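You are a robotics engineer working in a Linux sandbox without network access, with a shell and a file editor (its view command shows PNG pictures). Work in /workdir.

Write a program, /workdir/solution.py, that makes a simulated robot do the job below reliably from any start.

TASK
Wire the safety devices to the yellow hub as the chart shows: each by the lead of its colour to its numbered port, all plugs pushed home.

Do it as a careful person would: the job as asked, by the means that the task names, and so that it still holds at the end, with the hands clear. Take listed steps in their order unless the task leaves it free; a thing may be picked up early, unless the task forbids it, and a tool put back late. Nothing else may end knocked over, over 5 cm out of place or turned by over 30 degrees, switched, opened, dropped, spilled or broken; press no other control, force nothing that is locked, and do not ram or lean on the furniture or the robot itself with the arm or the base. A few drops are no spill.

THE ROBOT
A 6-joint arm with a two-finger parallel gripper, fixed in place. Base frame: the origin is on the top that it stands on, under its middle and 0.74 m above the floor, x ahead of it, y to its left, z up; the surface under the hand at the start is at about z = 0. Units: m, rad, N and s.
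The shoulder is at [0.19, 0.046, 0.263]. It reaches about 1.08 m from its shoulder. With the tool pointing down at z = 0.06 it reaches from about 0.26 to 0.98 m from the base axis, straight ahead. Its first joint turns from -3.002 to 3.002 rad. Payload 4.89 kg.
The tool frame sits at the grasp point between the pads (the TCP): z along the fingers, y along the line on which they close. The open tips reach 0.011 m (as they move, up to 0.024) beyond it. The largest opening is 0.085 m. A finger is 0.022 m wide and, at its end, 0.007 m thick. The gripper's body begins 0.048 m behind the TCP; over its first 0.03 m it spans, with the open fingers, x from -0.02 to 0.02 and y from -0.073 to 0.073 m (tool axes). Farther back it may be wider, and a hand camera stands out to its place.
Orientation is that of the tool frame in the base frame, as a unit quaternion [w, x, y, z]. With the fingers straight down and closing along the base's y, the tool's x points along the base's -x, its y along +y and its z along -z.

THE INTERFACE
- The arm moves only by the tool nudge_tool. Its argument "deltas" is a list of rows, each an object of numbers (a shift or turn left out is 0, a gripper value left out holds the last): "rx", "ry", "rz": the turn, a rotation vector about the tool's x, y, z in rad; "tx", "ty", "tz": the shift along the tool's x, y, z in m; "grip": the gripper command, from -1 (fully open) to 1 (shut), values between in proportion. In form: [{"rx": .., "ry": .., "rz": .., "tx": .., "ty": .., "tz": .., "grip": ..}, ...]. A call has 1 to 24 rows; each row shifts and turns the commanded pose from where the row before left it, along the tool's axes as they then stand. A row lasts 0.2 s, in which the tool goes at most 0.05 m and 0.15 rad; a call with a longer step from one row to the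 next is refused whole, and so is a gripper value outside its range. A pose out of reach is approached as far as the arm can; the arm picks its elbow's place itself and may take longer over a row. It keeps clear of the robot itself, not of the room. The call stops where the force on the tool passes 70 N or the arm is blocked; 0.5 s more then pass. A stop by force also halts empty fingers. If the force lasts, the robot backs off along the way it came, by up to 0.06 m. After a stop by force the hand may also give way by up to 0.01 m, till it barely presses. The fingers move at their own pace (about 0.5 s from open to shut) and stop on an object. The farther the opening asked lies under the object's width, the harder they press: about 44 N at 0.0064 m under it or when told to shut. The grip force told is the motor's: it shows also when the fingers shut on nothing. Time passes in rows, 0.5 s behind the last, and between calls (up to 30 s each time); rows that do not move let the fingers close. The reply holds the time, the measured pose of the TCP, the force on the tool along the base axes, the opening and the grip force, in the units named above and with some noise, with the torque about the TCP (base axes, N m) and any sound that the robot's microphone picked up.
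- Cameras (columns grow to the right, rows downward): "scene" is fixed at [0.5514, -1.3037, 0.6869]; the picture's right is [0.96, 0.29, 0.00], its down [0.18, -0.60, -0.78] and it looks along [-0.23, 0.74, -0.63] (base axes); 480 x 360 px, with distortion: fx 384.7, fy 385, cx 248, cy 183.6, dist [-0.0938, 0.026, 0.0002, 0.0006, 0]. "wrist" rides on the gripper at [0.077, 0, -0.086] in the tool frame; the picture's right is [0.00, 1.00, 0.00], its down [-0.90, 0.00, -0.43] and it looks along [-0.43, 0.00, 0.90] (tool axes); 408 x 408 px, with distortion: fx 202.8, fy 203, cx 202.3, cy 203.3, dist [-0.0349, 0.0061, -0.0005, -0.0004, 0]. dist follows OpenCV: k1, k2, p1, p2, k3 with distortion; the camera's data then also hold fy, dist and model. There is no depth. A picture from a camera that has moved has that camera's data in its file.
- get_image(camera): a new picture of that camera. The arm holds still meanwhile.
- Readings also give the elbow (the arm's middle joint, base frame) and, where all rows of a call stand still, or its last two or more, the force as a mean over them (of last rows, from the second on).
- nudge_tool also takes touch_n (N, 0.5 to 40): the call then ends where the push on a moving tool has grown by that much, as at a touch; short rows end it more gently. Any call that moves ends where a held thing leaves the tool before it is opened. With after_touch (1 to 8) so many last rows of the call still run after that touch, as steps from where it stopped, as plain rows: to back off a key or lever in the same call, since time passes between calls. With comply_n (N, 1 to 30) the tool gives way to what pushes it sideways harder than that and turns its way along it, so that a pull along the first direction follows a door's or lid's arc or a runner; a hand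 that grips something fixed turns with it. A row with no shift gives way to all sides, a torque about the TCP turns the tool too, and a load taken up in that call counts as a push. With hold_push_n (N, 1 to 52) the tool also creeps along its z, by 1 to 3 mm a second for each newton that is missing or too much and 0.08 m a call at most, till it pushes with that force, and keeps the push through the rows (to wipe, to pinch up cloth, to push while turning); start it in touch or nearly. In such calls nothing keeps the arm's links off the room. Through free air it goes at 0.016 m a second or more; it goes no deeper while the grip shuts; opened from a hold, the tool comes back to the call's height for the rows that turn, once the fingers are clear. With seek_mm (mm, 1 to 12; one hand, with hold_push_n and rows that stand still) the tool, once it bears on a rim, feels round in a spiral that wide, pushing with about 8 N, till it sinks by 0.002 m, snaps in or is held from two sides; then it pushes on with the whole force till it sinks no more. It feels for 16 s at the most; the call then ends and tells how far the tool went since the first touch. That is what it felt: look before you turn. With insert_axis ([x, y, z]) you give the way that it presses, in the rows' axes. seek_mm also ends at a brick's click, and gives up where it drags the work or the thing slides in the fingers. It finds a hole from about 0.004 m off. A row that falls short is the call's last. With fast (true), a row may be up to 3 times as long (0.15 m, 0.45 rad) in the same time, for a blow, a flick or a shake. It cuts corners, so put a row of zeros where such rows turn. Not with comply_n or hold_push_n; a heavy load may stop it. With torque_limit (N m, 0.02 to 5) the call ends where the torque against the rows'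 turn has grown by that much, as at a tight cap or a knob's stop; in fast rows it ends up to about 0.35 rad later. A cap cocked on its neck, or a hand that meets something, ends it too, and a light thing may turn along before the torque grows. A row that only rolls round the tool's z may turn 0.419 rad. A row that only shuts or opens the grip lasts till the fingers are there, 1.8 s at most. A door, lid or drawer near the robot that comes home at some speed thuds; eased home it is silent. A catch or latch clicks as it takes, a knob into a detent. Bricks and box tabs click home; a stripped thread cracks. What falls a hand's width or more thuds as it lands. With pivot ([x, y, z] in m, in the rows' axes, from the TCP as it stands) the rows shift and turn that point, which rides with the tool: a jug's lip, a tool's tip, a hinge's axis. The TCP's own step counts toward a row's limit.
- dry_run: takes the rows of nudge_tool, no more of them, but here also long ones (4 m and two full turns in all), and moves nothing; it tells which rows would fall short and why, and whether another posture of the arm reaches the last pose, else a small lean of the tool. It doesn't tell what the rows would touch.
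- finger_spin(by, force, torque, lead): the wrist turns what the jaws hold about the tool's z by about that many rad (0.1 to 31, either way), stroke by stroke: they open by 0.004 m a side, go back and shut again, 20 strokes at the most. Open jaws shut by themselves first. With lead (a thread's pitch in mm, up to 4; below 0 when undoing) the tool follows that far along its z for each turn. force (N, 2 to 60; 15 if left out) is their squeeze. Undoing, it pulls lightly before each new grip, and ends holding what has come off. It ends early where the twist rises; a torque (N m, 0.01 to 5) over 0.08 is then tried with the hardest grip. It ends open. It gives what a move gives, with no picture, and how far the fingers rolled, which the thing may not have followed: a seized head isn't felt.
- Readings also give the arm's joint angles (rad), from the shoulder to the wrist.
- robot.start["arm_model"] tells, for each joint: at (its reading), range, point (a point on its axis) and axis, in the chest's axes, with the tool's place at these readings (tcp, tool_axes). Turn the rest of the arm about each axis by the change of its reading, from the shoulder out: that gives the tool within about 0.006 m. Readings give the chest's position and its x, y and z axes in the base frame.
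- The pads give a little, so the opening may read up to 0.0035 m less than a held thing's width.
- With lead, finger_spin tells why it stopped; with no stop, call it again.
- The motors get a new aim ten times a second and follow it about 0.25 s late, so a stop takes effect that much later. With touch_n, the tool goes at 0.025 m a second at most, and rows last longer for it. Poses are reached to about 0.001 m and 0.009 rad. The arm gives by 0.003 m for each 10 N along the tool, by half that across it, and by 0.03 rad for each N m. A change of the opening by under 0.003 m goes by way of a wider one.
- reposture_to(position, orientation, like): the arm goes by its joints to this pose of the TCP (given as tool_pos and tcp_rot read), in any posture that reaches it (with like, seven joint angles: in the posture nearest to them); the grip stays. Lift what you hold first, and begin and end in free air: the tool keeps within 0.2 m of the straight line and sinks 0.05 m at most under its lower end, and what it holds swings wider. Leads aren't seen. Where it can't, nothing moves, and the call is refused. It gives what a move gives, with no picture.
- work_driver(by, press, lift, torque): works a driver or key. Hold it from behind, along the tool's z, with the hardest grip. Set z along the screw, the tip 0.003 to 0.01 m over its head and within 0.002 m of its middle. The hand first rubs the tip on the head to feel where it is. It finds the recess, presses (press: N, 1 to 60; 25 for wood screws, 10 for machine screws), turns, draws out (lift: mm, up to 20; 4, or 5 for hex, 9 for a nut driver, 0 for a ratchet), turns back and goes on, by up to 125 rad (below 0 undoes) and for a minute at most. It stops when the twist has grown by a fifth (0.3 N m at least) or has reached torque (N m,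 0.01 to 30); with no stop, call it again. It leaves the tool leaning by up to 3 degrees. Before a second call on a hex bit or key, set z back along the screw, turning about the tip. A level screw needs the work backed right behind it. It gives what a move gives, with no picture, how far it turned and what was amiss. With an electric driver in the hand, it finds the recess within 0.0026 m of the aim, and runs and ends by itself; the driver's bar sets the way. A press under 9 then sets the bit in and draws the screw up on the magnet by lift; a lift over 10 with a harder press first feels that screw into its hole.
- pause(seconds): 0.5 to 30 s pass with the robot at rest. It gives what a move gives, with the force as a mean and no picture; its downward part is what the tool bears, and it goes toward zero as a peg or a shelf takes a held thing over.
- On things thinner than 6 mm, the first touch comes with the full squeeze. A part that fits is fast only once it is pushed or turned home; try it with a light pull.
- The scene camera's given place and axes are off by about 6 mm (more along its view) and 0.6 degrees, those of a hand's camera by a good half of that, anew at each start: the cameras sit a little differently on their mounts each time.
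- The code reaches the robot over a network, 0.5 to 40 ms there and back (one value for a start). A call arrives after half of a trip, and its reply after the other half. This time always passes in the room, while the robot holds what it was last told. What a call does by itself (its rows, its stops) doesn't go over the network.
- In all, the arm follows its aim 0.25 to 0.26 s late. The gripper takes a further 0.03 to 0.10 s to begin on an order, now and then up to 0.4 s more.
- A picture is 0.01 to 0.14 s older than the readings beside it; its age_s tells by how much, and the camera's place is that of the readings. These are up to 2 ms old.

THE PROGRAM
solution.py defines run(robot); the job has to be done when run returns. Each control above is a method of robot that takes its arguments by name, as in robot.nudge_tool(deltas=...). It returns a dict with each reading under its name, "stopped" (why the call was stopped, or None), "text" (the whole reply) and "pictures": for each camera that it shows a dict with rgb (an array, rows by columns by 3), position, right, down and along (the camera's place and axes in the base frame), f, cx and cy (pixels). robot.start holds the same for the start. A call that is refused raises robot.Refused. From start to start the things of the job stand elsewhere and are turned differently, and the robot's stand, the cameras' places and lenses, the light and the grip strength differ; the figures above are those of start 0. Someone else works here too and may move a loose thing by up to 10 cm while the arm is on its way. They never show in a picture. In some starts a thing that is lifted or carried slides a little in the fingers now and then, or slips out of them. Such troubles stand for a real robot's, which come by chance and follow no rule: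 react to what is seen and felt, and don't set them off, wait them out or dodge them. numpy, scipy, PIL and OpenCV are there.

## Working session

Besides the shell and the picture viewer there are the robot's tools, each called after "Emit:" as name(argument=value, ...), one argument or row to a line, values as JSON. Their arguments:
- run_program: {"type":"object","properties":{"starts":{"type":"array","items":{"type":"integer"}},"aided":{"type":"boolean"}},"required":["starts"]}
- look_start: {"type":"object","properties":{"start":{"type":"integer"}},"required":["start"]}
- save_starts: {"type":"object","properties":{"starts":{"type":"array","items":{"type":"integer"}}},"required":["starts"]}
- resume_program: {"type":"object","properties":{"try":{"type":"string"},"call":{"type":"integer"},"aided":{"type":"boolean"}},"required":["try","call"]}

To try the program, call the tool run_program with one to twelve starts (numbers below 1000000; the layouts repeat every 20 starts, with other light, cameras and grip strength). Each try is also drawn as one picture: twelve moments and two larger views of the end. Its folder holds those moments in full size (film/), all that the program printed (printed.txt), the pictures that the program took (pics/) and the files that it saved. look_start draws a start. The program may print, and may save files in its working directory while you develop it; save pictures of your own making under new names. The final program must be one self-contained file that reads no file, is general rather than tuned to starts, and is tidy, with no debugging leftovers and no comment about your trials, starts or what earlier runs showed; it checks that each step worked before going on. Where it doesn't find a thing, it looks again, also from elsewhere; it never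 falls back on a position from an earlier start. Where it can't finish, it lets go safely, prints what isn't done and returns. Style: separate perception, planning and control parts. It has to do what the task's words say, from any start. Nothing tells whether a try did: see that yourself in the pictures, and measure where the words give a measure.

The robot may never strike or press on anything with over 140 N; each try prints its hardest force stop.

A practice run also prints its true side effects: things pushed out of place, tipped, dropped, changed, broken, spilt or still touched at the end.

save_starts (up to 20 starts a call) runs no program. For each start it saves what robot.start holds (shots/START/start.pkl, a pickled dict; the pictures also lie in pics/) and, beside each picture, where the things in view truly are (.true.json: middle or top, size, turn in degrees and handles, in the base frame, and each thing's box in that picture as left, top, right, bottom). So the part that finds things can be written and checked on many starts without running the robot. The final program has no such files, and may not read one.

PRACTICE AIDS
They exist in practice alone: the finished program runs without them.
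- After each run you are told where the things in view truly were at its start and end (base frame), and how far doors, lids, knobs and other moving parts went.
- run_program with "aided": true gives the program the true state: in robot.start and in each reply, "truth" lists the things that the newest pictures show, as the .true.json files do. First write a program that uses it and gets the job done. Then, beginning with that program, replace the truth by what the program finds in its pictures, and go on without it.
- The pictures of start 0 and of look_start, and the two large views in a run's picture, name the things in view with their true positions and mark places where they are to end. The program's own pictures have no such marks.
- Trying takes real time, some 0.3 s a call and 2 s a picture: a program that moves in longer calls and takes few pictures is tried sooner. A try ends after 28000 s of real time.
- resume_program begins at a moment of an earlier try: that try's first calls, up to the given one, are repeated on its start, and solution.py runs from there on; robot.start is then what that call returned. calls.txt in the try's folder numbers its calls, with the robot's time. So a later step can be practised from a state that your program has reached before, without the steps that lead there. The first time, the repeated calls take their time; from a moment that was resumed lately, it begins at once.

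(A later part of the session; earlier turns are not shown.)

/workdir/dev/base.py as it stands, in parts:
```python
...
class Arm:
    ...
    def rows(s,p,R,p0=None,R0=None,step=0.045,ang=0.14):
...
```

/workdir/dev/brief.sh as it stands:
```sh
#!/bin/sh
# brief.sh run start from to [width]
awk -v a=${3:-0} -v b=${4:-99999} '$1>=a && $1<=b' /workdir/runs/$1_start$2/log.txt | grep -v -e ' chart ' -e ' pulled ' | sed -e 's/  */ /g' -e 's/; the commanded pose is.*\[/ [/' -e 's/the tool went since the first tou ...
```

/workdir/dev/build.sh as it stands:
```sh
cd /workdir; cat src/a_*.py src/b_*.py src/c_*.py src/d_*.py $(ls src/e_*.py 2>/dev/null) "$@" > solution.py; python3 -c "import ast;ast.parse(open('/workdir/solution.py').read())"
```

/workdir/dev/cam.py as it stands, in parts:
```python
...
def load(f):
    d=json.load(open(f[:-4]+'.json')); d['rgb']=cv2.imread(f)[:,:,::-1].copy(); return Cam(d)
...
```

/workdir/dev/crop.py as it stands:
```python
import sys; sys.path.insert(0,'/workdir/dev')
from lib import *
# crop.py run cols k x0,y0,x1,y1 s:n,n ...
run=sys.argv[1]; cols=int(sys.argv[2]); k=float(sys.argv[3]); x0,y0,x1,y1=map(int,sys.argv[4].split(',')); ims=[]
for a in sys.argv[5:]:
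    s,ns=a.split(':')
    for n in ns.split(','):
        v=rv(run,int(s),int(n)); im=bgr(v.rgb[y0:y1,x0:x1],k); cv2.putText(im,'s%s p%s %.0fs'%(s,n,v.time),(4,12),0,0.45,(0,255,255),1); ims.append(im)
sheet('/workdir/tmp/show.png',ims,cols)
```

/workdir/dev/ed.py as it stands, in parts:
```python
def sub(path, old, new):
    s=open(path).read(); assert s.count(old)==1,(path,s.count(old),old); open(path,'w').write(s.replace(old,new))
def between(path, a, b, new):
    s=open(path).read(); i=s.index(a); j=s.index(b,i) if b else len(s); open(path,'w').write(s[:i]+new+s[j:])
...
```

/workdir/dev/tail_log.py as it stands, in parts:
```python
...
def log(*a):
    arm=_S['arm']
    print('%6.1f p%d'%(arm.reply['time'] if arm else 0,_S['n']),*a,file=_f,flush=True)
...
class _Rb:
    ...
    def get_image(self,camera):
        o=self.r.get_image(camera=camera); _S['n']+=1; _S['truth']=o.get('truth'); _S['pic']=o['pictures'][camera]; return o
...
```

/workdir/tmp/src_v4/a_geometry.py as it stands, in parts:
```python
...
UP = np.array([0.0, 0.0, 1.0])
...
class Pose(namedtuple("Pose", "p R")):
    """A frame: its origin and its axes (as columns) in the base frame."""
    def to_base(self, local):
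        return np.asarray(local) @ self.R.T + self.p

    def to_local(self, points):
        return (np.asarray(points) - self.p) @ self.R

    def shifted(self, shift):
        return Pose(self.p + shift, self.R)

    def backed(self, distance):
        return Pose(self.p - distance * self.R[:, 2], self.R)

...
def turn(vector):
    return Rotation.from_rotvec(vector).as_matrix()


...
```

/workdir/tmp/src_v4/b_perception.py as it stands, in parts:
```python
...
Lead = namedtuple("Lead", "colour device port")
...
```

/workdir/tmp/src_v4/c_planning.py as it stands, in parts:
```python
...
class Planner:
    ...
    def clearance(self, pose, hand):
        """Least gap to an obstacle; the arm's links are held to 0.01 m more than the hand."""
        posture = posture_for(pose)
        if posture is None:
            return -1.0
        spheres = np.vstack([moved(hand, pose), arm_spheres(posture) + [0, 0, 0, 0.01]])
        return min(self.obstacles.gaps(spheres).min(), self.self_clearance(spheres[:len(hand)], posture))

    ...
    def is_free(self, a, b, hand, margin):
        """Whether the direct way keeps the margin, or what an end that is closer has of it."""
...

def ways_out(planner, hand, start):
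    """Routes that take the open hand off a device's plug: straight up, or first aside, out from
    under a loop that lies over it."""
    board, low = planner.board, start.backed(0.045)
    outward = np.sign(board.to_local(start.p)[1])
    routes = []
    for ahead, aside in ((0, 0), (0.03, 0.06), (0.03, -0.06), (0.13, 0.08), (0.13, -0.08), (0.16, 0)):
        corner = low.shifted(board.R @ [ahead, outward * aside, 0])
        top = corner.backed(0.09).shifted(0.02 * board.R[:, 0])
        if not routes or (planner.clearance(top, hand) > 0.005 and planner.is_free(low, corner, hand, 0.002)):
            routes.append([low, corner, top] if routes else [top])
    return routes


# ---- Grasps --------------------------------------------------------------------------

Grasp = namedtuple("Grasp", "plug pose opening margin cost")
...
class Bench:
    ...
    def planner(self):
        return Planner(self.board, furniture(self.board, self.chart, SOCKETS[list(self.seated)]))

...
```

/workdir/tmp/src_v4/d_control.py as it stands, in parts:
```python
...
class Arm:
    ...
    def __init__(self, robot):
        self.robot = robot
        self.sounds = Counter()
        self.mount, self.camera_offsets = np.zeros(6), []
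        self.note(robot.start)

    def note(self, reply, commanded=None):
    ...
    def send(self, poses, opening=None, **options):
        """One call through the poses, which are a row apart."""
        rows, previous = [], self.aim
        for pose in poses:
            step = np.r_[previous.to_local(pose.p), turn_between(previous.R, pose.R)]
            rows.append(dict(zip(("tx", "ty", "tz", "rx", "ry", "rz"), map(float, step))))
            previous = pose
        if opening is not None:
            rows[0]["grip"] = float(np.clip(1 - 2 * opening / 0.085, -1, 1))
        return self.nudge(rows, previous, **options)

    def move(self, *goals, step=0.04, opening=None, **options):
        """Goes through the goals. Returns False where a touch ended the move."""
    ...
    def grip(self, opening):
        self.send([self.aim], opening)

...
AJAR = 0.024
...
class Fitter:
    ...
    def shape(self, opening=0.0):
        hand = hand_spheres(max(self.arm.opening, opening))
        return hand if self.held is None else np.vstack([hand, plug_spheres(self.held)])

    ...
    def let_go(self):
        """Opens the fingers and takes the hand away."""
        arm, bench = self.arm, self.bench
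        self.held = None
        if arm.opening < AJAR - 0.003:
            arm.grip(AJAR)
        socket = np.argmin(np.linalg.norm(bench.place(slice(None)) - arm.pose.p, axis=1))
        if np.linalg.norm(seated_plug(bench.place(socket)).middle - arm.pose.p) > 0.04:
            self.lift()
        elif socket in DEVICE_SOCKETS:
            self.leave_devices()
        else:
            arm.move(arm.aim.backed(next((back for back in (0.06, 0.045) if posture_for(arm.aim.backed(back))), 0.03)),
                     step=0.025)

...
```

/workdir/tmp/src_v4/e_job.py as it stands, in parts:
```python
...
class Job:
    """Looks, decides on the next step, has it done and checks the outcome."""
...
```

View /workdir/tmp/show.png

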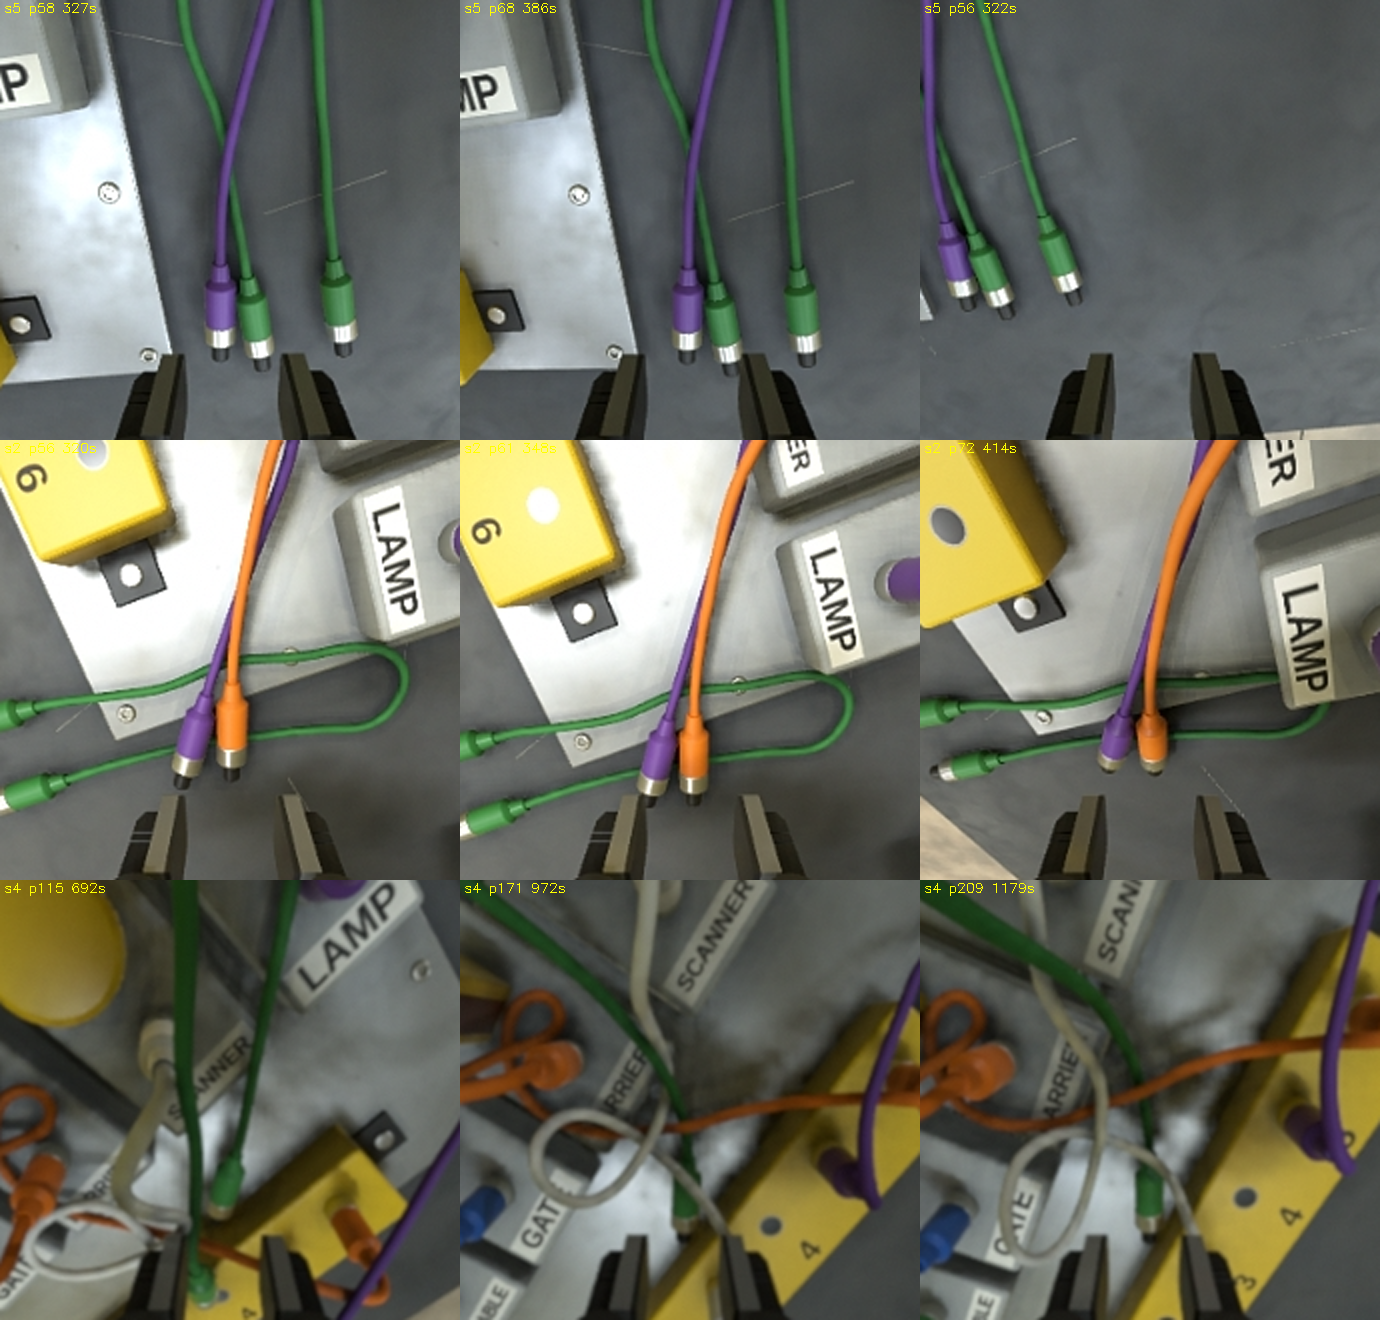

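```bash
cd /workdir; python3 dev/crop.py 014 4 1.5 90,50,320,270 19:16,21,85,90 8:58 7:95,16 6:31,36 4:63,83,31; for s in 19 8 7 6; do grep -B12 'not get around' runs/014_start$s/log.txt | grep -e touched -e grasp | cut -c1-100; done
```

```text
  44.5 p16 touched [-0.0013  0.0003  0.0028] [0.2 0.3 1.9]
  47.7 p16 touched [-0.      0.0005  0.0114] [-0.5  0.2  1. ]
  52.7 p16 touched [-0.0006 -0.0008  0.0096] [-0.2  0.3  0.5]
  53.6 p16 grasp 1.3 s85 r-0 m5.0 w29 off [-0.1 -0.6 10.5] [0.2 0.5 0.1]
  68.6 p21 touched [ 0.0011 -0.0003  0.0026] [ 0.1 -0.9  2.1]
  72.4 p21 touched [ 0.0003 -0.0003  0.0038] [0.6 1.  3. ]
  78.3 p21 touched [-0.0002  0.0003  0.0048] [-0.6 -0.5  1.9]
  79.2 p21 grasp 2.0 s85 r-0 m5.0 w29 off [-0.2  0.4  5.5] [0.5 0.4 1.2]
 497.3 p85 touched [0.0016 0.0014 0.0139] [ 0.9 -0.2  0.3]
 500.3 p85 touched [-0.0007  0.      0.015 ] [-0.8 -0.3  0.9]
 505.3 p85 touched [ 0.0001 -0.0001  0.0102] [0.4 0.5 0.5]
 506.2 p85 grasp 0.9 s85 r0 m5.0 w29 off [-1.1 -0.2 10.7] [-0.2  0.4 -1. ]
 521.7 p90 touched [ 0.0003 -0.0007  0.0138] [-0.8  0.  -0.1]
 524.7 p90 touched [ 0.0004 -0.0005  0.0145] [ 1.6 -0.2 -0.2]
 529.5 p90 touched [-0.0001  0.0001  0.0139] [-1.   1.1  0.6]
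 530.5 p90 grasp 0.9 s85 r0 m5.0 w29 off [-0.1 -0.  15.2] [-0.3  0.3  0.6]
 350.8 p58 touched [-0.0006 -0.0011  0.0062] [0.  0.9 1.7]
 354.2 p58 touched [0.0005 0.     0.0063] [-0.4 -0.4  0.8]
 359.6 p58 touched [-0.0007 -0.0007  0.0059] [0.4 1.6 1.8]
 360.5 p58 grasp 2.8 s85f r0 m4.0 w23 off [ 0.3 -0.2  6.8] [1.  0.6 0.6]
 597.2 p95 touched [-0.002   0.0005  0.0127] [ 0.5 -0.5  0.3]
 600.1 p95 touched [-0.      0.0001  0.0136] [-0.6  0.1  1.1]
 604.9 p95 touched [-0.0008  0.0004  0.0132] [ 0.1 -0.9  1.5]
 605.8 p95 grasp 2.1 s85 r-0 m5.0 w29 off [-0.6 -0.1 14. ] [ 0.6 -0.1 -0.5]
 143.3 p31 touched [0.0008 0.0001 0.003 ] [0.  0.9 0.2]
 146.9 p31 touched [0.0004 0.0006 0.0054] [-0.5  0.3  1.5]
 152.5 p31 touched [-0.0009  0.0003  0.0055] [0.8 0.3 0.2]
 153.4 p31 grasp 1.3 s85 r7 m5.0 w29 off [-0.7 -0.   6.5] [-0.3 -1.1 -0.6]
 173.3 p36 touched [-0.0002 -0.0001  0.0023] [-0.1 -0.2  0.5]
 177.1 p36 touched [0.0001 0.0008 0.0059] [1.1 0.  0.3]
 182.6 p36 touched [-0.0004  0.0004  0.006 ] [-0.4 -1.   0.4]
 183.5 p36 grasp 2.1 s85 r7 m5.0 w29 off [-0.3  0.3  6.8] [0.1 0.4 0.5]
```

View /workdir/tmp/show.png

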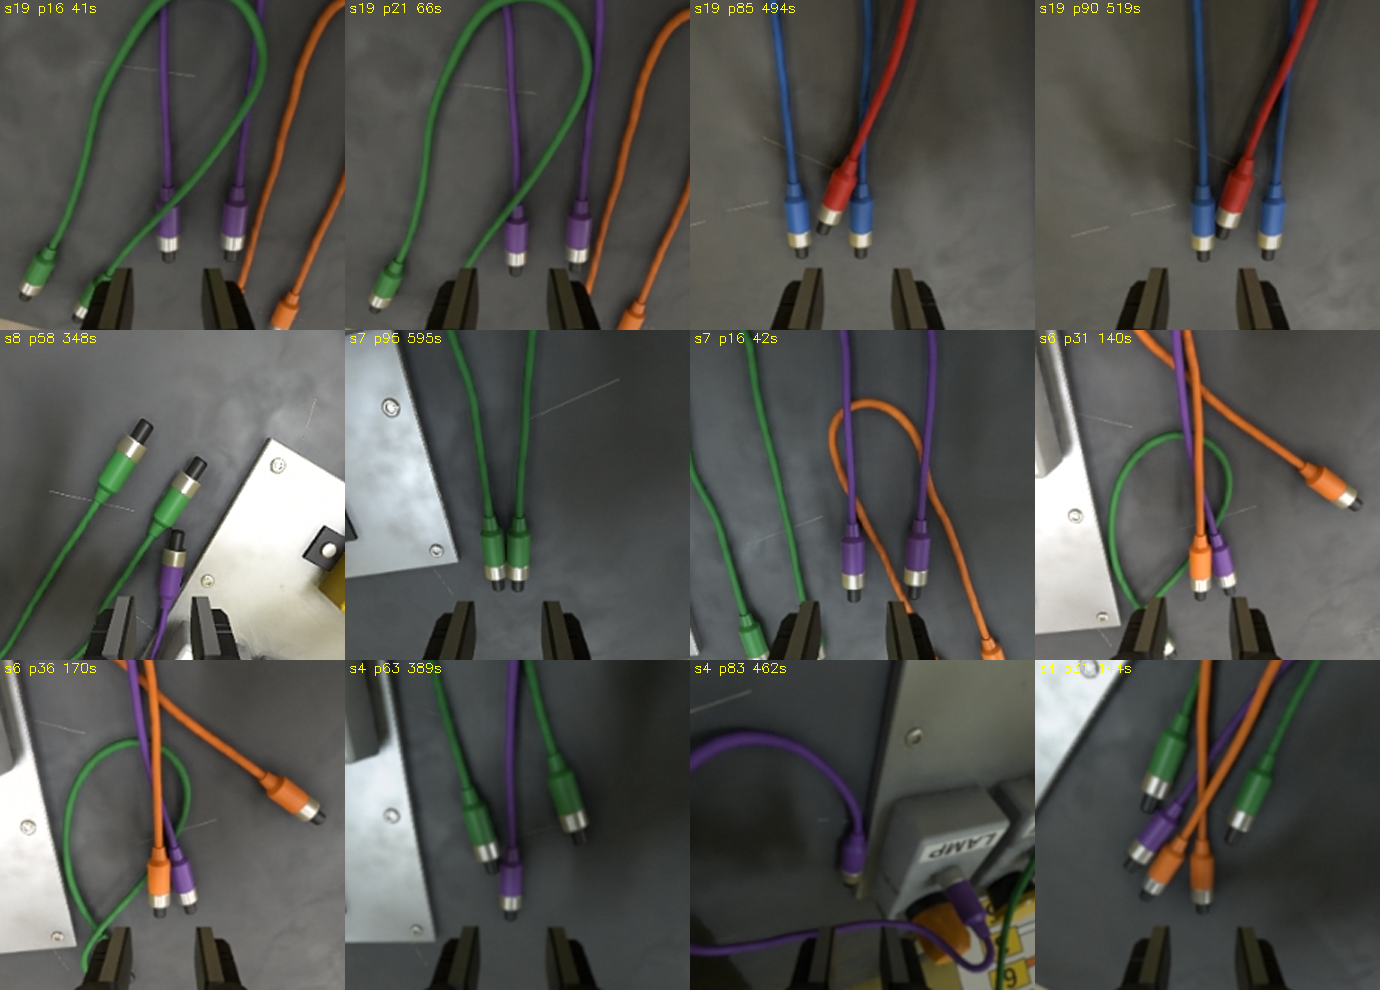

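```bash
cd /workdir; sh dev/brief.sh 014 4 378 1300 140 | grep -v -e ' ease ' -e ' firm ' -e '\* \[' -e 'row .*force on the tool changed' -e 'seat .*True 0.[6-9]'
```

```text
 378.8 p58 == purple [11]
 383.7 p60 see purple | -4 260 7 y-2 s-0 q0.82 
 387.7 p62 see purple | -4 260 7 y-1 s-0 q0.83 
 389.2 p63 hov purple | -4 260 7 y-1 s-0 q0.81 last 0.78
 392.3 p63 grasp 0.6 s85 r0 m5.0 w29 off [-1.3 1.5 -0.1] [-0.1 -0.2 0.1]
 393.9 p63 SETBACK the grip failed 0.0229
 394.7 p63 * row 2: the held thing left the tool [0.1, -0.6, -0.5]
 394.7 p63 SETBACK3 the plug slipped out of the fingers
 394.7 p63 == purple [11]
 397.9 p65 see purple 
 401.1 p67 see purple 
 404.9 p69 see purple 
 409.4 p70 * heard: thud [0.0, 0.2, 0.8]
 409.4 p71 see purple 
 414.5 p73 see purple 
 417.9 p75 see purple 
 417.9 p75 NOTFOUND no loose plug was seen that can be gripped
 424.2 p78 lay out again
 432.4 p78 SETBACK the fingers did not get around the seated plug
 438.8 p78 == purple [11]
 441.7 p80 see purple | -122 211 8 y180 s-10 q0.77 
 455.3 p82 see purple | -123 212 7 y-178 s-9 q0.79 
 461.7 p83 hov purple | -122 212 7 y180 s-11 q0.78 last 0.77
 464.9 p83 touched [ 0.0007 -0.0004 0.0038] [1.2 0.2 2. ]
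 464.9 p83 rake
 469.1 p83 touched [-0.0017 0.0005 0.0015] [0.9 0.2 1.2]
 469.1 p83 rake
 474.9 p83 grasp 4.2 s65 r20 m2.0 w19 off [-0.6 1. 0.7] [-0.3 0. 0.7]
 490.1 p83 put down [-0.0107 0.311 0.0117]
 492.8 p83 == purple [11]
 496.9 p85 see purple | -7 321 11 y5 s8 q0.83 
 500.8 p87 see purple | -7 321 11 y6 s11 q0.82 
 502.2 p88 hov purple | -7 321 10 y6 s9 q0.81 last 0.81
 505.7 p88 touched [ 0.0004 0.0011 -0.0014] [-0.4 -0.4 -0.4]
 506.6 p88 grasp 0.4 s85 r-0 m8.0 w29 off [ 0.5 1.2 -0.5] [ 0.3 -1.2 -0.4]
 520.9 p90 pushed OK [ 1.3 -0.2 -12.8] 0.0141 
 526.6 p90 == red []
 533.5 p92 see red | -86 -442 7 y-38 s-0 q0.87 (e -0.6 0.4 -0.6 s0) | -60 -408 6 y-38 s0 q0.87 (e -0.8 0.7 -0.6 s0) 
 539.4 p94 see red | -59 -409 6 y-38 s0 q0.86 (e -0.5 0.3 -0.6 s0) 
 540.6 p95 hov red | -59 -409 6 y-38 s0 q0.86 (e -0.4 0.2 -0.6 s0) last 0.85
 543.7 p95 grasp 0.9 s85 r0 m5.0 w29 off [-0.3 0.4 0.2] [-0.2 -0.2 -0.3]
 558.8 p97 pushed OK [ -0.2 0.1 -14. ] [ 0.8 -0.5 0.3] 0 0.0138 
 570.2 p97 * heard: pop [0.1, -0.9, -0.1]
 589.8 p98 pushed OK [ -0.7 -1.2 -12. ] [ 1.1 -0.2 -1.3] 1 0.0141 
 604.5 p100 see red | -91 -302 6 y-44 s0 q0.85 (e -0.9 0.5 -3.6 s12) 
 604.5 p100 == blue []
 608.2 p102 see blue | 95 -310 7 y-13 s0 q0.84 (e -0.5 0.2 -0.6 s0) | 105 -269 6 y-14 s0 q0.83 (e -0.8 0.2 -0.6 s0) 
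 613.9 p104 see blue | 105 -269 6 y-14 s-0 q0.83 (e -0.2 -0.2 -0.6 s0) 
 615.5 p105 hov blue | 105 -269 6 y-14 s0 q0.83 (e -0.2 -0.2 -0.6 s0) last 0.82
 618.6 p105 grasp 0.5 s85 r0 m5.0 w29 off [ 0.6 -0.6 -0.2] [-0.2 -0.5 0.6]
 634.7 p107 pushed OK [ -0.4 0. -13.6] [ 1.3 -0.3 -0.5] 0 0.0143 
 645.8 p107 * heard: pop [-0.3, 0.4, 0.1]
 659.5 p108 pushed OK [ 0.4 -0.4 -13.7] [ 0.4 0.3 -1.5] 2 0.0144 
 673.7 p110 see blue | -14 -208 15 y-34 s19 q0.86 (e -0.5 0.2 0.2 s20) 
 673.7 p110 == green []
 679.0 p112 see green | -40 69 26 y-44 s11 q0.85 (e -0.7 2.4 3.7 s20) | -27 20 60 y-25 s34 q0.77 (e -0.7 -1.9 -2.0 s36) 
 689.3 p114 see green | -41 67 22 y-44 s7 q0.81 (e -0.8 0.3 0.7 s20) 
 691.8 p115 hov green | -40 67 24 y-46 s8 q0.77 (e -1.6 2.6 1.9 s19) last 0.71
 694.6 p115 touched [-0. 0.0003 0.0152] [-1.1 1.1 6.4]
 694.6 p115 rake
 697.3 p115 touched [-0.0004 -0.0005 0.0158] [0.5 1.1 6.2]
 697.3 p115 rake
 702.7 p115 touched [-0.0001 -0.0003 0.0153] [-0.4 2.4 6. ]
 703.6 p115 grasp 1.0 s75 r7 m6.0 w23 off [ 0.3 -0.4 16.8] [-0.4 1.8 4.5]
 703.6 p115 SETBACK the fingers did not get around the plug
 706.0 p115 == green []
 710.1 p117 see green | -35 56 60 y-10 s31 q0.83 (e -0.9 0.0 -0.3 s34) 
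 716.0 p119 see green | -35 56 61 y-9 s34 q0.81 (e -0.8 0.0 0.4 s34) 
 718.0 p120 hov green | -35 56 61 y-9 s34 q0.80 (e -0.9 0.1 0.4 s34) last 0.79
 721.1 p120 grasp 0.5 s65 r0 m8.0 w29 off [1. 0.3 0.3] [-1.5 -0.6 2.8]
 736.0 p122 pushed OK [ 0.8 -0.7 -13.3] [ 1. 0.5 -1. ] 1 0.015 
 741.6 p122 == green [3]
 745.5 p124 see green | -33 64 32 y-62 s39 q0.76 (e -0.4 0.3 3.3 s35) 
 762.2 p126 see green | -33 64 28 y-62 s38 q0.77 (e -0.7 0.5 -0.8 s35) 
 781.4 p128 see green truth [(array([0.001, 0.02 , 0.056]), 2), (array([-0.031, 0.061, 0.027]), 55)] 
 784.7 p130 see green truth [(array([0.001, 0.02 , 0.056]), 2), (array([-0.031, 0.061, 0.027]), 55)] 
 790.1 p132 see green truth [(array([0.001, 0.02 , 0.056]), 2), (array([-0.031, 0.061, 0.027]), 55)] 
 793.7 p134 see green truth [(array([0.001, 0.02 , 0.056]), 2), (array([-0.031, 0.061, 0.027]), 55)] 
 799.5 p136 see green | -36 65 17 y-63 s-16 q0.58 (e -1.9 2.1 -0.4 s13) 
 799.5 p136 SETBACK the plug is not where it seemed to be
 800.9 p136 == green [3]
 805.6 p138 see green truth [(array([-0. , 0.02 , 0.056]), 0), (array([-0.027, 0.01 , 0.016]), 90)] 
 809.0 p140 see green | -26 16 14 y-90 s0 q0.71 (e 0.5 2.1 -0.6 s0) 
 822.5 p142 see green | -26 14 14 y-87 s-0 q0.73 (e 1.2 0.3 -0.6 s0) 
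 834.9 p144 see green truth [(array([-0. , 0.02 , 0.056]), 0), (array([-0.027, 0.01 , 0.016]), 90)] 
 840.4 p146 see green | -31 4 29 y-88 s-1 q0.78 (e -4.2 -9.3 14.2 s0) 
 858.1 p148 see green | -27 14 15 y-91 s0 q0.64 (e -0.7 -0.2 -0.6 s0) 
 858.1 p148 NOTFOUND the plug lies where it can't be gripped
 876.1 p151 == green [3]
 888.9 p151 * heard: pop [0.3, -0.5, -0.8]
 904.6 p152 pushed OK [ 0.5 -0.6 -12. ] [-0.1 0.2 -1. ] 1 0.0153 
 918.0 p154 see green | -38 4 23 y-57 s24 q0.69 (e -0.8 0.7 0.2 s19) 
 925.0 p156 see green truth [(array([-0.112, -0.101, 0.056]), 1), (array([-0.035, 0.001, 0.022]), 71)] 
 929.1 p158 see green | -41 -6 37 y-66 s3 q0.75 
 936.9 p160 see green | -36 4 20 y-55 s16 q0.79 (e 1.0 -0.2 -2.2 s19) 
 936.9 p160 == green [7]
 943.8 p162 see green truth [(array([-0.112, -0.101, 0.056]), 1), (array([-0.035, 0.001, 0.022]), 71)] 
 947.2 p164 see green truth [(array([-0.112, -0.101, 0.056]), 1), (array([-0.035, 0.001, 0.022]), 71)] 
 951.5 p166 see green | -40 -5 35 y-66 s3 q0.76 (e -3.6 -10.5 13.8 s19) 
 959.4 p168 see green | -36 3 19 y-55 s15 q0.79 (e 0.7 -0.9 -3.0 s19) 
 968.2 p170 see green | -37 4 22 y-57 s19 q0.81 (e -0.5 0.0 -0.5 s19) 
 971.6 p171 hov green | -37 4 22 y-57 s18 q0.80 (e -1.3 0.3 0.4 s18) last 0.78
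 974.6 p171 touched [0.0025 0.002 0.0097] [-0.8 -1.4 6. ]
 974.6 p171 rake
 982.6 p171 touched [-0. 0.0005 0.0118] [-0.2 -0.9 3.8]
 982.6 p171 rake
 993.4 p171 touched [-0.0002 -0.0007 0.0102] [ 0.4 -0.5 2.1]
 994.3 p171 grasp 1.0 s75 r0 m11.0 w23 off [-0.9 -0.4 10.4] [ 0.1 -1.2 1.6]
 999.8 p171 SETBACK the grip failed 0.0013
1002.5 p171 == green [7]
1006.8 p173 see green | -36 2 21 y-61 s18 q0.77 (e -1.0 0.7 0.8 s14) 
1016.1 p175 see green | -36 2 22 y-62 s14 q0.73 (e -1.7 1.1 1.5 s14) 
1021.1 p176 hov green | -36 2 21 y-61 s14 q0.73 (e -1.4 1.1 0.9 s14) last 0.73
1023.9 p176 touched [0.0004 0.001 0.0108] [-0.8 -0.6 2.6]
1023.9 p176 rake
1027.2 p176 touched [-0.0002 -0.0007 0.0048] [-0.5 0.2 1.8]
1027.2 p176 rake
1036.8 p176 touched [ 0.0007 -0.0008 0.0131] [-0.8 -0.7 1.5]
1037.7 p176 grasp 2.0 s65 r7 m5.0 w23 off [ 1. -1.1 15.2] [0. 0.2 0.1]
1037.7 p176 SETBACK the fingers did not get around the plug
1040.1 p176 == green [7]
1044.8 p178 see green | -34 -4 21 y-64 s19 q0.73 (e -0.7 1.3 1.3 s11) 
1051.3 p180 see green | -34 -4 15 y-64 s-0 q0.69 (e -0.5 0.5 -3.6 s11) 
1065.9 p182 see green | -41 -21 41 y-73 s-4 q0.76 
1073.6 p184 see green truth [(array([-0.112, -0.1 , 0.056]), 1), (array([-0.032, -0.009, 0.019]), 79)] 
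1078.9 p186 see green | -34 -3 15 y-68 s0 q0.74 (e -0.7 1.5 -3.6 s11) 
1093.2 p188 see green truth [(array([-0.112, -0.1 , 0.056]), 1), (array([-0.032, -0.009, 0.019]), 79)] 
1096.9 p190 see green truth [(array([-0.112, -0.1 , 0.056]), 1), (array([-0.032, -0.009, 0.019]), 79)] 
1105.3 p192 see green | -32 -11 25 y-69 s-38 q0.44 (e 0.5 -5.8 10.0 s11) 
1105.3 p192 SETBACK the plug is not where it seemed to be
1106.7 p192 == green [7]
1111.0 p194 see green | -35 -4 19 y-64 s15 q0.70 (e -1.0 1.3 -0.5 s11) 
1118.0 p196 see green | -35 -4 23 y-63 s20 q0.70 (e -1.1 1.4 3.1 s11) 
1125.8 p198 see green | -41 -22 43 y-71 s-3 q0.70 
1132.5 p200 see green | -34 -3 14 y-68 s-0 q0.74 (e -0.8 1.6 -3.6 s11) 
1149.0 p202 see green truth [(array([-0.112, -0.1 , 0.056]), 1), (array([-0.032, -0.009, 0.019]), 79)] 
1155.0 p204 see green truth [(array([-0.112, -0.1 , 0.056]), 1), (array([-0.032, -0.009, 0.019]), 79)] 
1158.3 p206 see green truth [(array([-0.112, -0.1 , 0.056]), 1), (array([-0.032, -0.009, 0.019]), 79)] 
1165.7 p208 see green | -33 -4 16 y-67 s4 q0.72 (e -0.1 0.7 -2.0 s11) 
1178.7 p209 hov green | -34 -4 19 y-66 s9 q0.75 (e -0.8 1.2 0.2 s11) last 0.79
1181.2 p209 touched [-0.0002 0.0002 0.0165] [-2.4 -0.3 1.7]
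1181.2 p209 rake
1188.7 p209 touched [-0.0005 0.0013 0.0156] [-4.6 0.4 0.6]
1188.7 p209 rake
1194.9 p209 touched [0.0007 0.0007 0.0114] [-2.6 -0.7 3.7]
1195.8 p209 grasp 2.7 s85 r0 m8.0 w23 off [ 0.4 0.3 11.9] [-3.7 -1.7 0.3]
1195.8 p209 SETBACK the fingers did not get around the plug
1198.4 p209 == green [7]
1198.4 p209 NOTFOUND the loose plug could not be picked up
1206.3 p212 lay out again
1214.4 p212 SETBACK the fingers did not get around the seated plug
1220.8 p212 == green [7]
1223.6 p214 see green | -25 -51 14 y-87 s0 q0.87 (e 0.3 1.2 -0.6 s0) 
1223.6 p214 NOTFOUND no loose plug was seen that can be gripped
1239.2 p217 lay out again
1251.0 p217 * heard: pop [-1.2, -0.5, -0.7]
1285.1 p218 pushed OK [ 1. -0. -12.2] [-0.2 -0.4 -0.8] 1 0.0151 
1295.8 p218 == blue [8]
1298.5 p220 see blue | -15 -208 15 y-35 s14 q0.86 (e -0.5 0.3 0.8 s20) 
```

View /workdir/runs/014_start4/film.png

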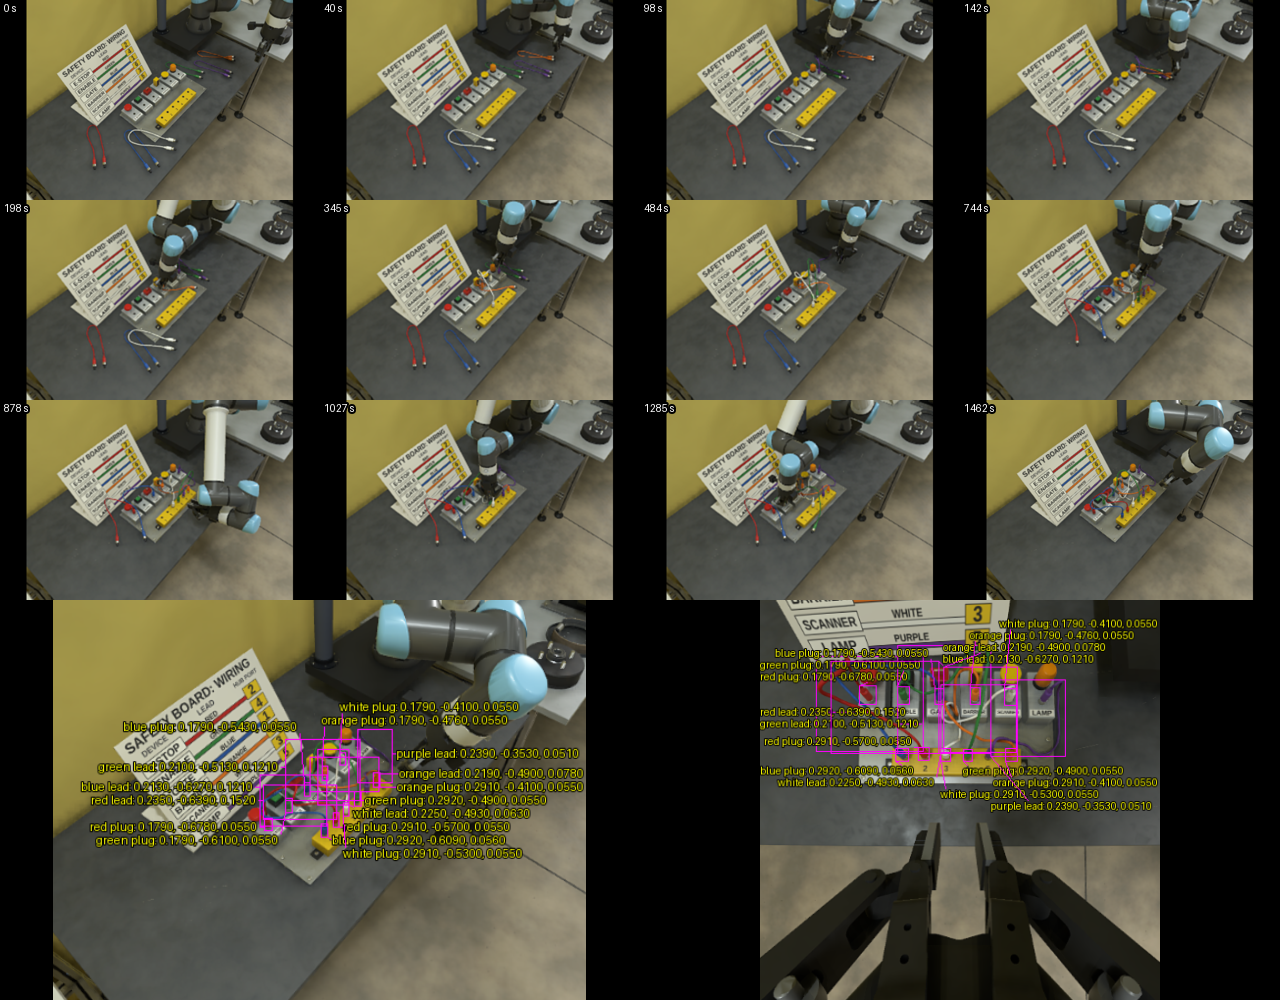

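```bash
cd /workdir; cat dev/res.sh dev/tail_exit.py dev/ed.py; head -5 runs/014_start5/calls.txt; awk '{print}' runs/014_start5/calls.txt | grep -n -E ' (32[4-9]|49[0-5]|14(7[5-9]|8[0-3]))\.' | cut -c1-140; ls runs/014_start5 | head -30 | tr '\n' ' '
```

```text
d=$(ls -d /workdir/runs/* | tail -1); echo $d; cat $d/printed.txt

def run(robot):
    arm=Arm(robot)
    board=level_frame(0.2909,-0.5095,0.0023,-0.0005)
    def pic(tag):
        a=robot.get_image(camera='scene')['pictures']['scene']['rgb']; b=robot.get_image(camera='wrist')['pictures']['wrist']['rgb']
        cv2.imwrite('x_%s_s.png'%tag,np.asarray(a)[:,:,::-1]); cv2.imwrite('x_%s_w.png'%tag,np.asarray(b)[:,:,::-1])
        print(tag,board.to_local(arm.pose.p).round(3),(board.R.T@arm.force).round(1),arm.reply['torque'],dict(arm.sounds))
    pic('0')
    for k in range(1,6):
        arm.move(arm.aim.backed(0.02),step=0.01); pic(str(k))
        if np.linalg.norm(arm.force)>5: break
def sub(path, old, new):
    s=open(path).read(); assert s.count(old)==1,(path,s.count(old),old); open(path,'w').write(s.replace(old,new))
def between(path, a, b, new):
    s=open(path).read(); i=s.index(a); j=s.index(b,i) if b else len(s); open(path,'w').write(s[:i]+new+s[j:])
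A,B,C,D,E=['/workdir/src/'+n for n in ('a_geometry.py','b_perception.py','c_planning.py','d_control.py','e_job.py')]
1 1.3 s nudge_tool
2 1.4 s get_image
3 4.3 s nudge_tool
4 4.4 s get_image
5 6.4 s nudge_tool
189:189 324.5 s nudge_tool
190:190 324.6 s get_image
191:191 326.9 s nudge_tool
192:192 326.9 s get_image
193:193 328.5 s nudge_tool
194:194 329.6 s nudge_tool
305:305 490.2 s nudge_tool
306:306 495.1 s nudge_tool
889:889 1475.7 s nudge_tool
890:890 1482.0 s nudge_tool
cal.pk calls.txt film film.png held017.pk held019.pk held027.pk held029.pk held037.pk held044.pk held046.pk held052.pk held095.pk held097.pk held105.pk held107.pk held115.pk held117.pk held125.pk held135.pk held142.pk held144.pk held150.pk held157.pk held180.pk held275.pk held277.pk held342.pk held344.pk held408.pk 
```

```bash
cd /workdir; cat > dev/tail_resume.py <<'EOF'

import json as _js
def run(robot):
    cfg=_js.load(open('/workdir/tmp/resume.json'))
    job=Job(robot); arm,bench,fitter=job.arm,job.bench,job.fitter
    b,c,arm.mount=_pk.load(open('/workdir/runs/%s/cal.pk'%cfg['try'],'rb')); bench.board,bench.chart=Pose(*b),Pose(*c)
    L={n:Lead(n,6+i,p) for i,(n,p) in enumerate((('red',1),('green',3),('blue',0),('orange',5),('white',2),('purple',4)))}
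    bench.leads=tuple(L.values()); bench.seated={int(k):L[v] for k,v in cfg['seated'].items()}
    for k,v in cfg.get('last',{}).items(): bench.last_seen[L[k]]=bench.board.to_base(v)
    def pic(tag):
        a=robot.get_image(camera='scene')['pictures']['scene']['rgb']; b=robot.get_image(camera='wrist')['pictures']['wrist']['rgb']
        cv2.imwrite('x_%s_s.png'%tag,np.asarray(a)[:,:,::-1]); cv2.imwrite('x_%s_w.png'%tag,np.asarray(b)[:,:,::-1])
        log(tag,bench.board.to_local(arm.pose.p).round(3),(bench.board.R.T@arm.force).round(1),arm.reply['torque'],dict(arm.sounds))
    exec(open('/workdir/tmp/resume_do.py').read(),{**globals(),**locals()})
EOF
cat > /tmp/e.py <<'EOF'
exec(open('/workdir/dev/ed.py').read())
between(C,'def ways_out(','# ---- Grasps','''def ways_out(planner, hand, start):
    """Routes that take the hand off a device's plug: straight up, or first turning or going aside, out
    from under a loop that lies over it."""
    board, low = planner.board, start.backed(0.045)
    outward = np.sign(board.to_local(start.p)[1])
    routes = [[low.backed(0.09).shifted(0.02 * board.R[:, 0])]]
    for ahead, aside, spin in ((0, 0, 1.5), (0, 0, -1.5), (0.03, 0.06, 0), (0.03, -0.06, 0),
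                               (0.13, 0.08, 0), (0.13, -0.08, 0), (0.16, 0, 0)):
        corner = Pose(low.p + board.R @ [ahead, outward * aside, 0], low.R @ turn(spin * UP))
        top = corner.backed(0.09).shifted(0.02 * board.R[:, 0])
        if planner.clearance(top, hand) > 0.005 and planner.is_free(low, corner, hand, 0.002):
            routes.append([low, corner, top])
    return routes


''')
sub(D,'''        self.mount, self.camera_offsets = np.zeros(6), []
''','''        self.mount, self.camera_offsets = np.zeros(6), []
        self.shut = False
''')
sub(D,'''        if opening is not None:
            rows[0]["grip"]''','''        if opening is not None:
            self.shut = opening == 0
            rows[0]["grip"]''')
sub(D,'''        if arm.opening < AJAR - 0.003:
            arm.grip(AJAR)
''','''        if arm.shut:
            arm.grip(max(AJAR, arm.opening + 0.008))
''')
EOF
python3 /tmp/e.py; sh dev/build.sh dev/tail_log.py dev/tail_resume.py
cat > tmp/resume.json <<'EOF'
{"try":"014_start5","seated":{"11":"purple","10":"white","2":"white","5":"orange","6":"red","1":"red","8":"blue","0":"blue","7":"green"}}
EOF
cat > tmp/resume_do.py <<'EOF'
pic('0')
routes=ways_out(bench.planner(),fitter.shape(),arm.aim); log(len(routes))
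arm.move(arm.aim.backed(0.045),step=0.015,touch_n=3.5); pic('1')
for k,route in enumerate(routes[1:3]):
    log('spin', arm.move(route[1],step=0.015,touch_n=3.5)); pic('2%d'%k)
    ok=arm.move(route[2],step=0.015,touch_n=3.5); log('up',ok); pic('3%d'%k)
    if ok: break
    arm.move(route[1],route[0],step=0.02)
EOF
sed -n 884,890p runs/014_start5/calls.txt; sh dev/brief.sh 014 5 1431 1541 120
```

```text
884 1466.1 s nudge_tool
885 1466.1 s get_image
886 1470.8 s nudge_tool
887 1472.5 s nudge_tool
888 1474.3 s nudge_tool
889 1475.7 s nudge_tool
890 1482.0 s nudge_tool
1431.7 p276 == green [3]
1443.9 p276 * heard: pop [0.1, -0.3, -0.8]
1450.6 p276 * row 7: the force on the tool changed by as much as was asked; the com [-0.2, 2.3, -1.3]
1450.6 p276 caught 2 [-0.2 2.3 -1.3] [0.03, 0.02, 0.06]
1470.8 p277 pushed OK [ 0.2 -0.4 -15. ] [-0.7 0.1 1.6] 2 0.0139 
1472.5 p277 * [-7.9, 4.4, 28.0]
1474.3 p277 ease 0.0 [0.4 3.5 2.7]
1474.3 p277 firm -18.6 True
1482.0 p277 * row 11: the force on the tool changed by as much as was asked; the co [-0.3, 0.0, -1.0]
1482.0 p277 caught 1 [-0.3 0. -1. ] [0.03, 0.0, -0.05]
1493.2 p277 * row 5: the force on the tool changed by as much as was asked; the com [-2.4, 0.2, -2.1]
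1493.2 p277 caught 3 [-2.4 0.2 -2.1] [0.04, -0.01, -0.08]
1506.4 p277 * row 8: the force on the tool changed by as much as was asked; the com [-0.4, -0.5, -1.6]
1506.4 p277 caught 3 [-0.4 -0.5 -1.6] [0.07, 0.07, -0.06]
1517.5 p277 * row 9: the force on the tool changed by as much as was asked; the com [-3.0, 1.2, 0.7]
1517.5 p277 caught 2 [-3. 1.2 0.7] [0.0, 0.0, 0.0]
1527.3 p277 * row 8: the force on the tool changed by as much as was asked; the com [-1.1, -2.9, 1.5]
1527.3 p277 caught 2 [-1.1 -2.9 1.5] [-0.01, -0.02, 0.01]
1529.6 p277 forced
1534.5 p277 * heard: pop, thud row 22: the force on the tool passed its limit at 75 N (the readings [0.0, 0.2, 0.7]
1534.5 p277 SETBACK the arm was row 22: the force on the tool passed its limit at 75 N (the readings are from after the 
```

Emit:
resume_program(
  try="014_start5",
  call=889,
)

```text
start 5: the program ran to its end; ended at 1488 s after 11 calls; force stops 1, the hardest at 87 N; side effects: sb green lead is still touched; picture: runs/015_start5/film.png
truly, at the start (base frame, m): red lead middle [0.73, -0.578, 0.003]; red plug middle [0.82, -0.499, 0.007], turned 141.0 degrees; red plug middle [0.787, -0.473, 0.007], turned 141.0 degrees; green lead middle [0.318, -0.037, 0.003]; green plug middle [0.41, 0.04, 0.007], turned 140.0 degrees; green plug middle [0.378, 0.067, 0.007], turned 140.0 degrees; blue lead middle [0.774, -0.441, 0.005]; blue plug middle [0.884, -0.391, 0.007], turned 124.0 degrees; blue plug middle [0.86, -0.357, 0.007], turned 128.0 degrees; orange lead middle [0.269, 0.107, 0.003]; orange plug middle [0.342, 0.202, 0.007], turned 152.0 degrees; orange plug middle [0.305, 0.222, 0.007], turned 152.0 degrees; white lead middle [0.788, -0.368, 0.003]; white plug middle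 [0.845, -0.26, 0.007], turned 163.0 degrees; white plug middle [0.804, -0.25, 0.007], turned 162.0 degrees; purple lead middle [0.369, 0.047, 0.004]
truly, at the end (base frame, m): red lead middle [0.577, -0.292, 0.121]; red plug middle [0.609, -0.197, 0.055], turned 89.0 degrees; red plug middle [0.606, -0.352, 0.055], turned 135.0 degrees; green lead middle [0.568, -0.307, 0.197]; green plug middle [0.581, -0.302, 0.108], turned 142.0 degrees; green plug middle [0.558, -0.304, 0.055], turned 135.0 degrees; blue lead middle [0.578, -0.293, 0.136]; blue plug middle [0.637, -0.225, 0.055], turned 90.0 degrees; blue plug middle [0.512, -0.257, 0.056], turned 134.0 degrees; orange lead middle [0.518, 0.036, 0.037]; orange plug middle [0.496, -0.084, 0.055], turned -110.0 degrees; orange plug middle [0.574, 0.112, -0.111], turned 152.0 degrees; white lead middle [0.514, -0.17, 0.129]; white plug middle [0.581, -0.169, 0.055], turned 137.0 degrees; purple lead middle [0.428, -0.097, 0.157]; purple plug middle [0.524, -0.113, 0.055], turned 133.0 degrees
```

```bash
cd /workdir; cat runs/015_start5/log.txt | cut -c1-150; cat > dev/xshow.py <<'EOF'
import sys,glob,cv2,numpy as np
d=sorted(glob.glob('/workdir/runs/*'))[-1] if len(sys.argv)<2 or sys.argv[1]=='-' else '/workdir/runs/'+sys.argv[1]
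box=list(map(int,sys.argv[2].split(','))) if len(sys.argv)>2 else [0,0,480,360]
ims=[]
for f in sorted(glob.glob(d+'/x_*_s.png')):
    s=cv2.imread(f)[box[1]:box[3],box[0]:box[2]]; w=cv2.imread(f.replace('_s.png','_w.png'))
    s=cv2.resize(s,(408,408),interpolation=cv2.INTER_CUBIC); cv2.putText(s,f.split('x_')[-1][:-6],(4,16),0,0.6,(0,255,255),2); ims.append(np.vstack([s,w]))
cv2.imwrite('/workdir/tmp/show.png',np.hstack(ims))
EOF
python3 dev/xshow.py - 150,40,330,220
```

```text
1475.7 p0 0 [-0.108 -0.101  0.067] [-0.3  1.3  0.2] [-0.08, -0.05, -0.01] {}
1475.7 p0 8
1478.3 p0 1 [-0.1   -0.102  0.11 ] [-0.4  0.2 -0.1] [0.02, -0.02, -0.03] {}
1482.8 p0 spin True
1482.8 p0 20 [-0.1   -0.102  0.11 ] [ 0.6 -1.1  0.3] [0.0, 0.0, -0.01] {}
1487.4 p0 up True
1487.4 p0 30 [-0.065 -0.102  0.198] [-0.1 -0.1 -2.7] [0.05, -0.07, 0.0] {}
```

View /workdir/tmp/show.png

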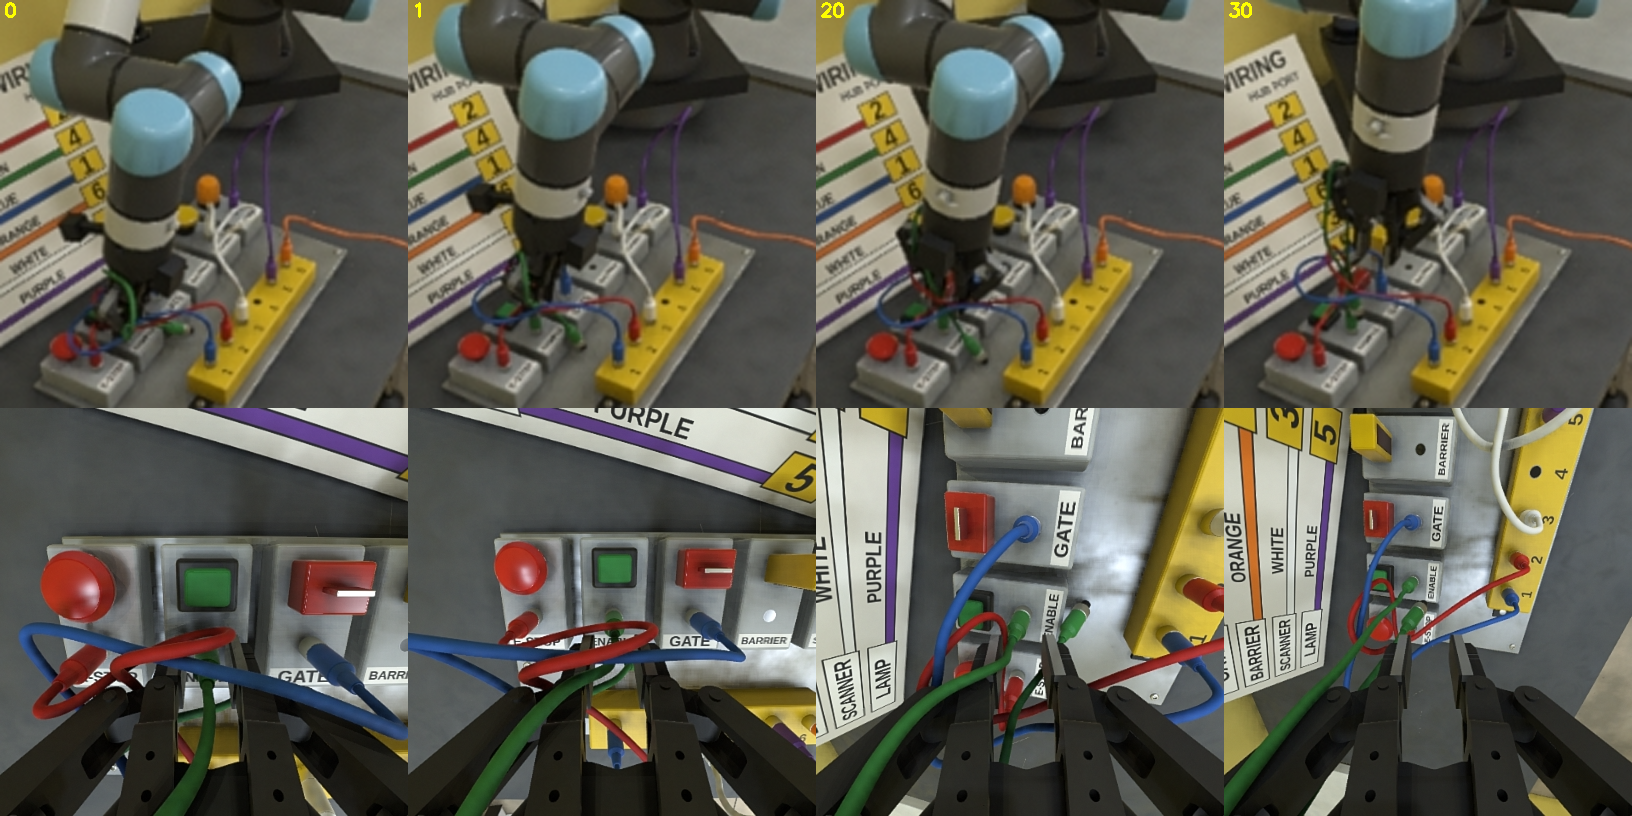

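```bash
cd /workdir; cat > tmp/resume_do.py <<'EOF'
arm.move(arm.aim.backed(0.06),step=0.015,touch_n=3.5); low=arm.aim
pl=bench.planner()
for k,tilt in enumerate((0.9,-0.9)):
    R=low.R@turn([tilt,0,0]); piv=np.array([0,0,-0.04])
    corner=Pose(low.to_base(piv)-R@piv,R); top=corner.shifted(0.11*UP)
    log('tilt',tilt,pl.clearance(corner,fitter.shape()),pl.clearance(top,fitter.shape()))
    if min(pl.clearance(corner,fitter.shape()),pl.clearance(top,fitter.shape()))<0: continue
    log('tilted', arm.move(corner,step=0.015,touch_n=3.5)); pic('2%d'%k)
    ok=arm.move(top,step=0.015,touch_n=3.5); log('up',ok); pic('3%d'%k)
    if ok and k==1: break
    arm.move(corner,low,step=0.02)
EOF
```

```text
(no output)
```

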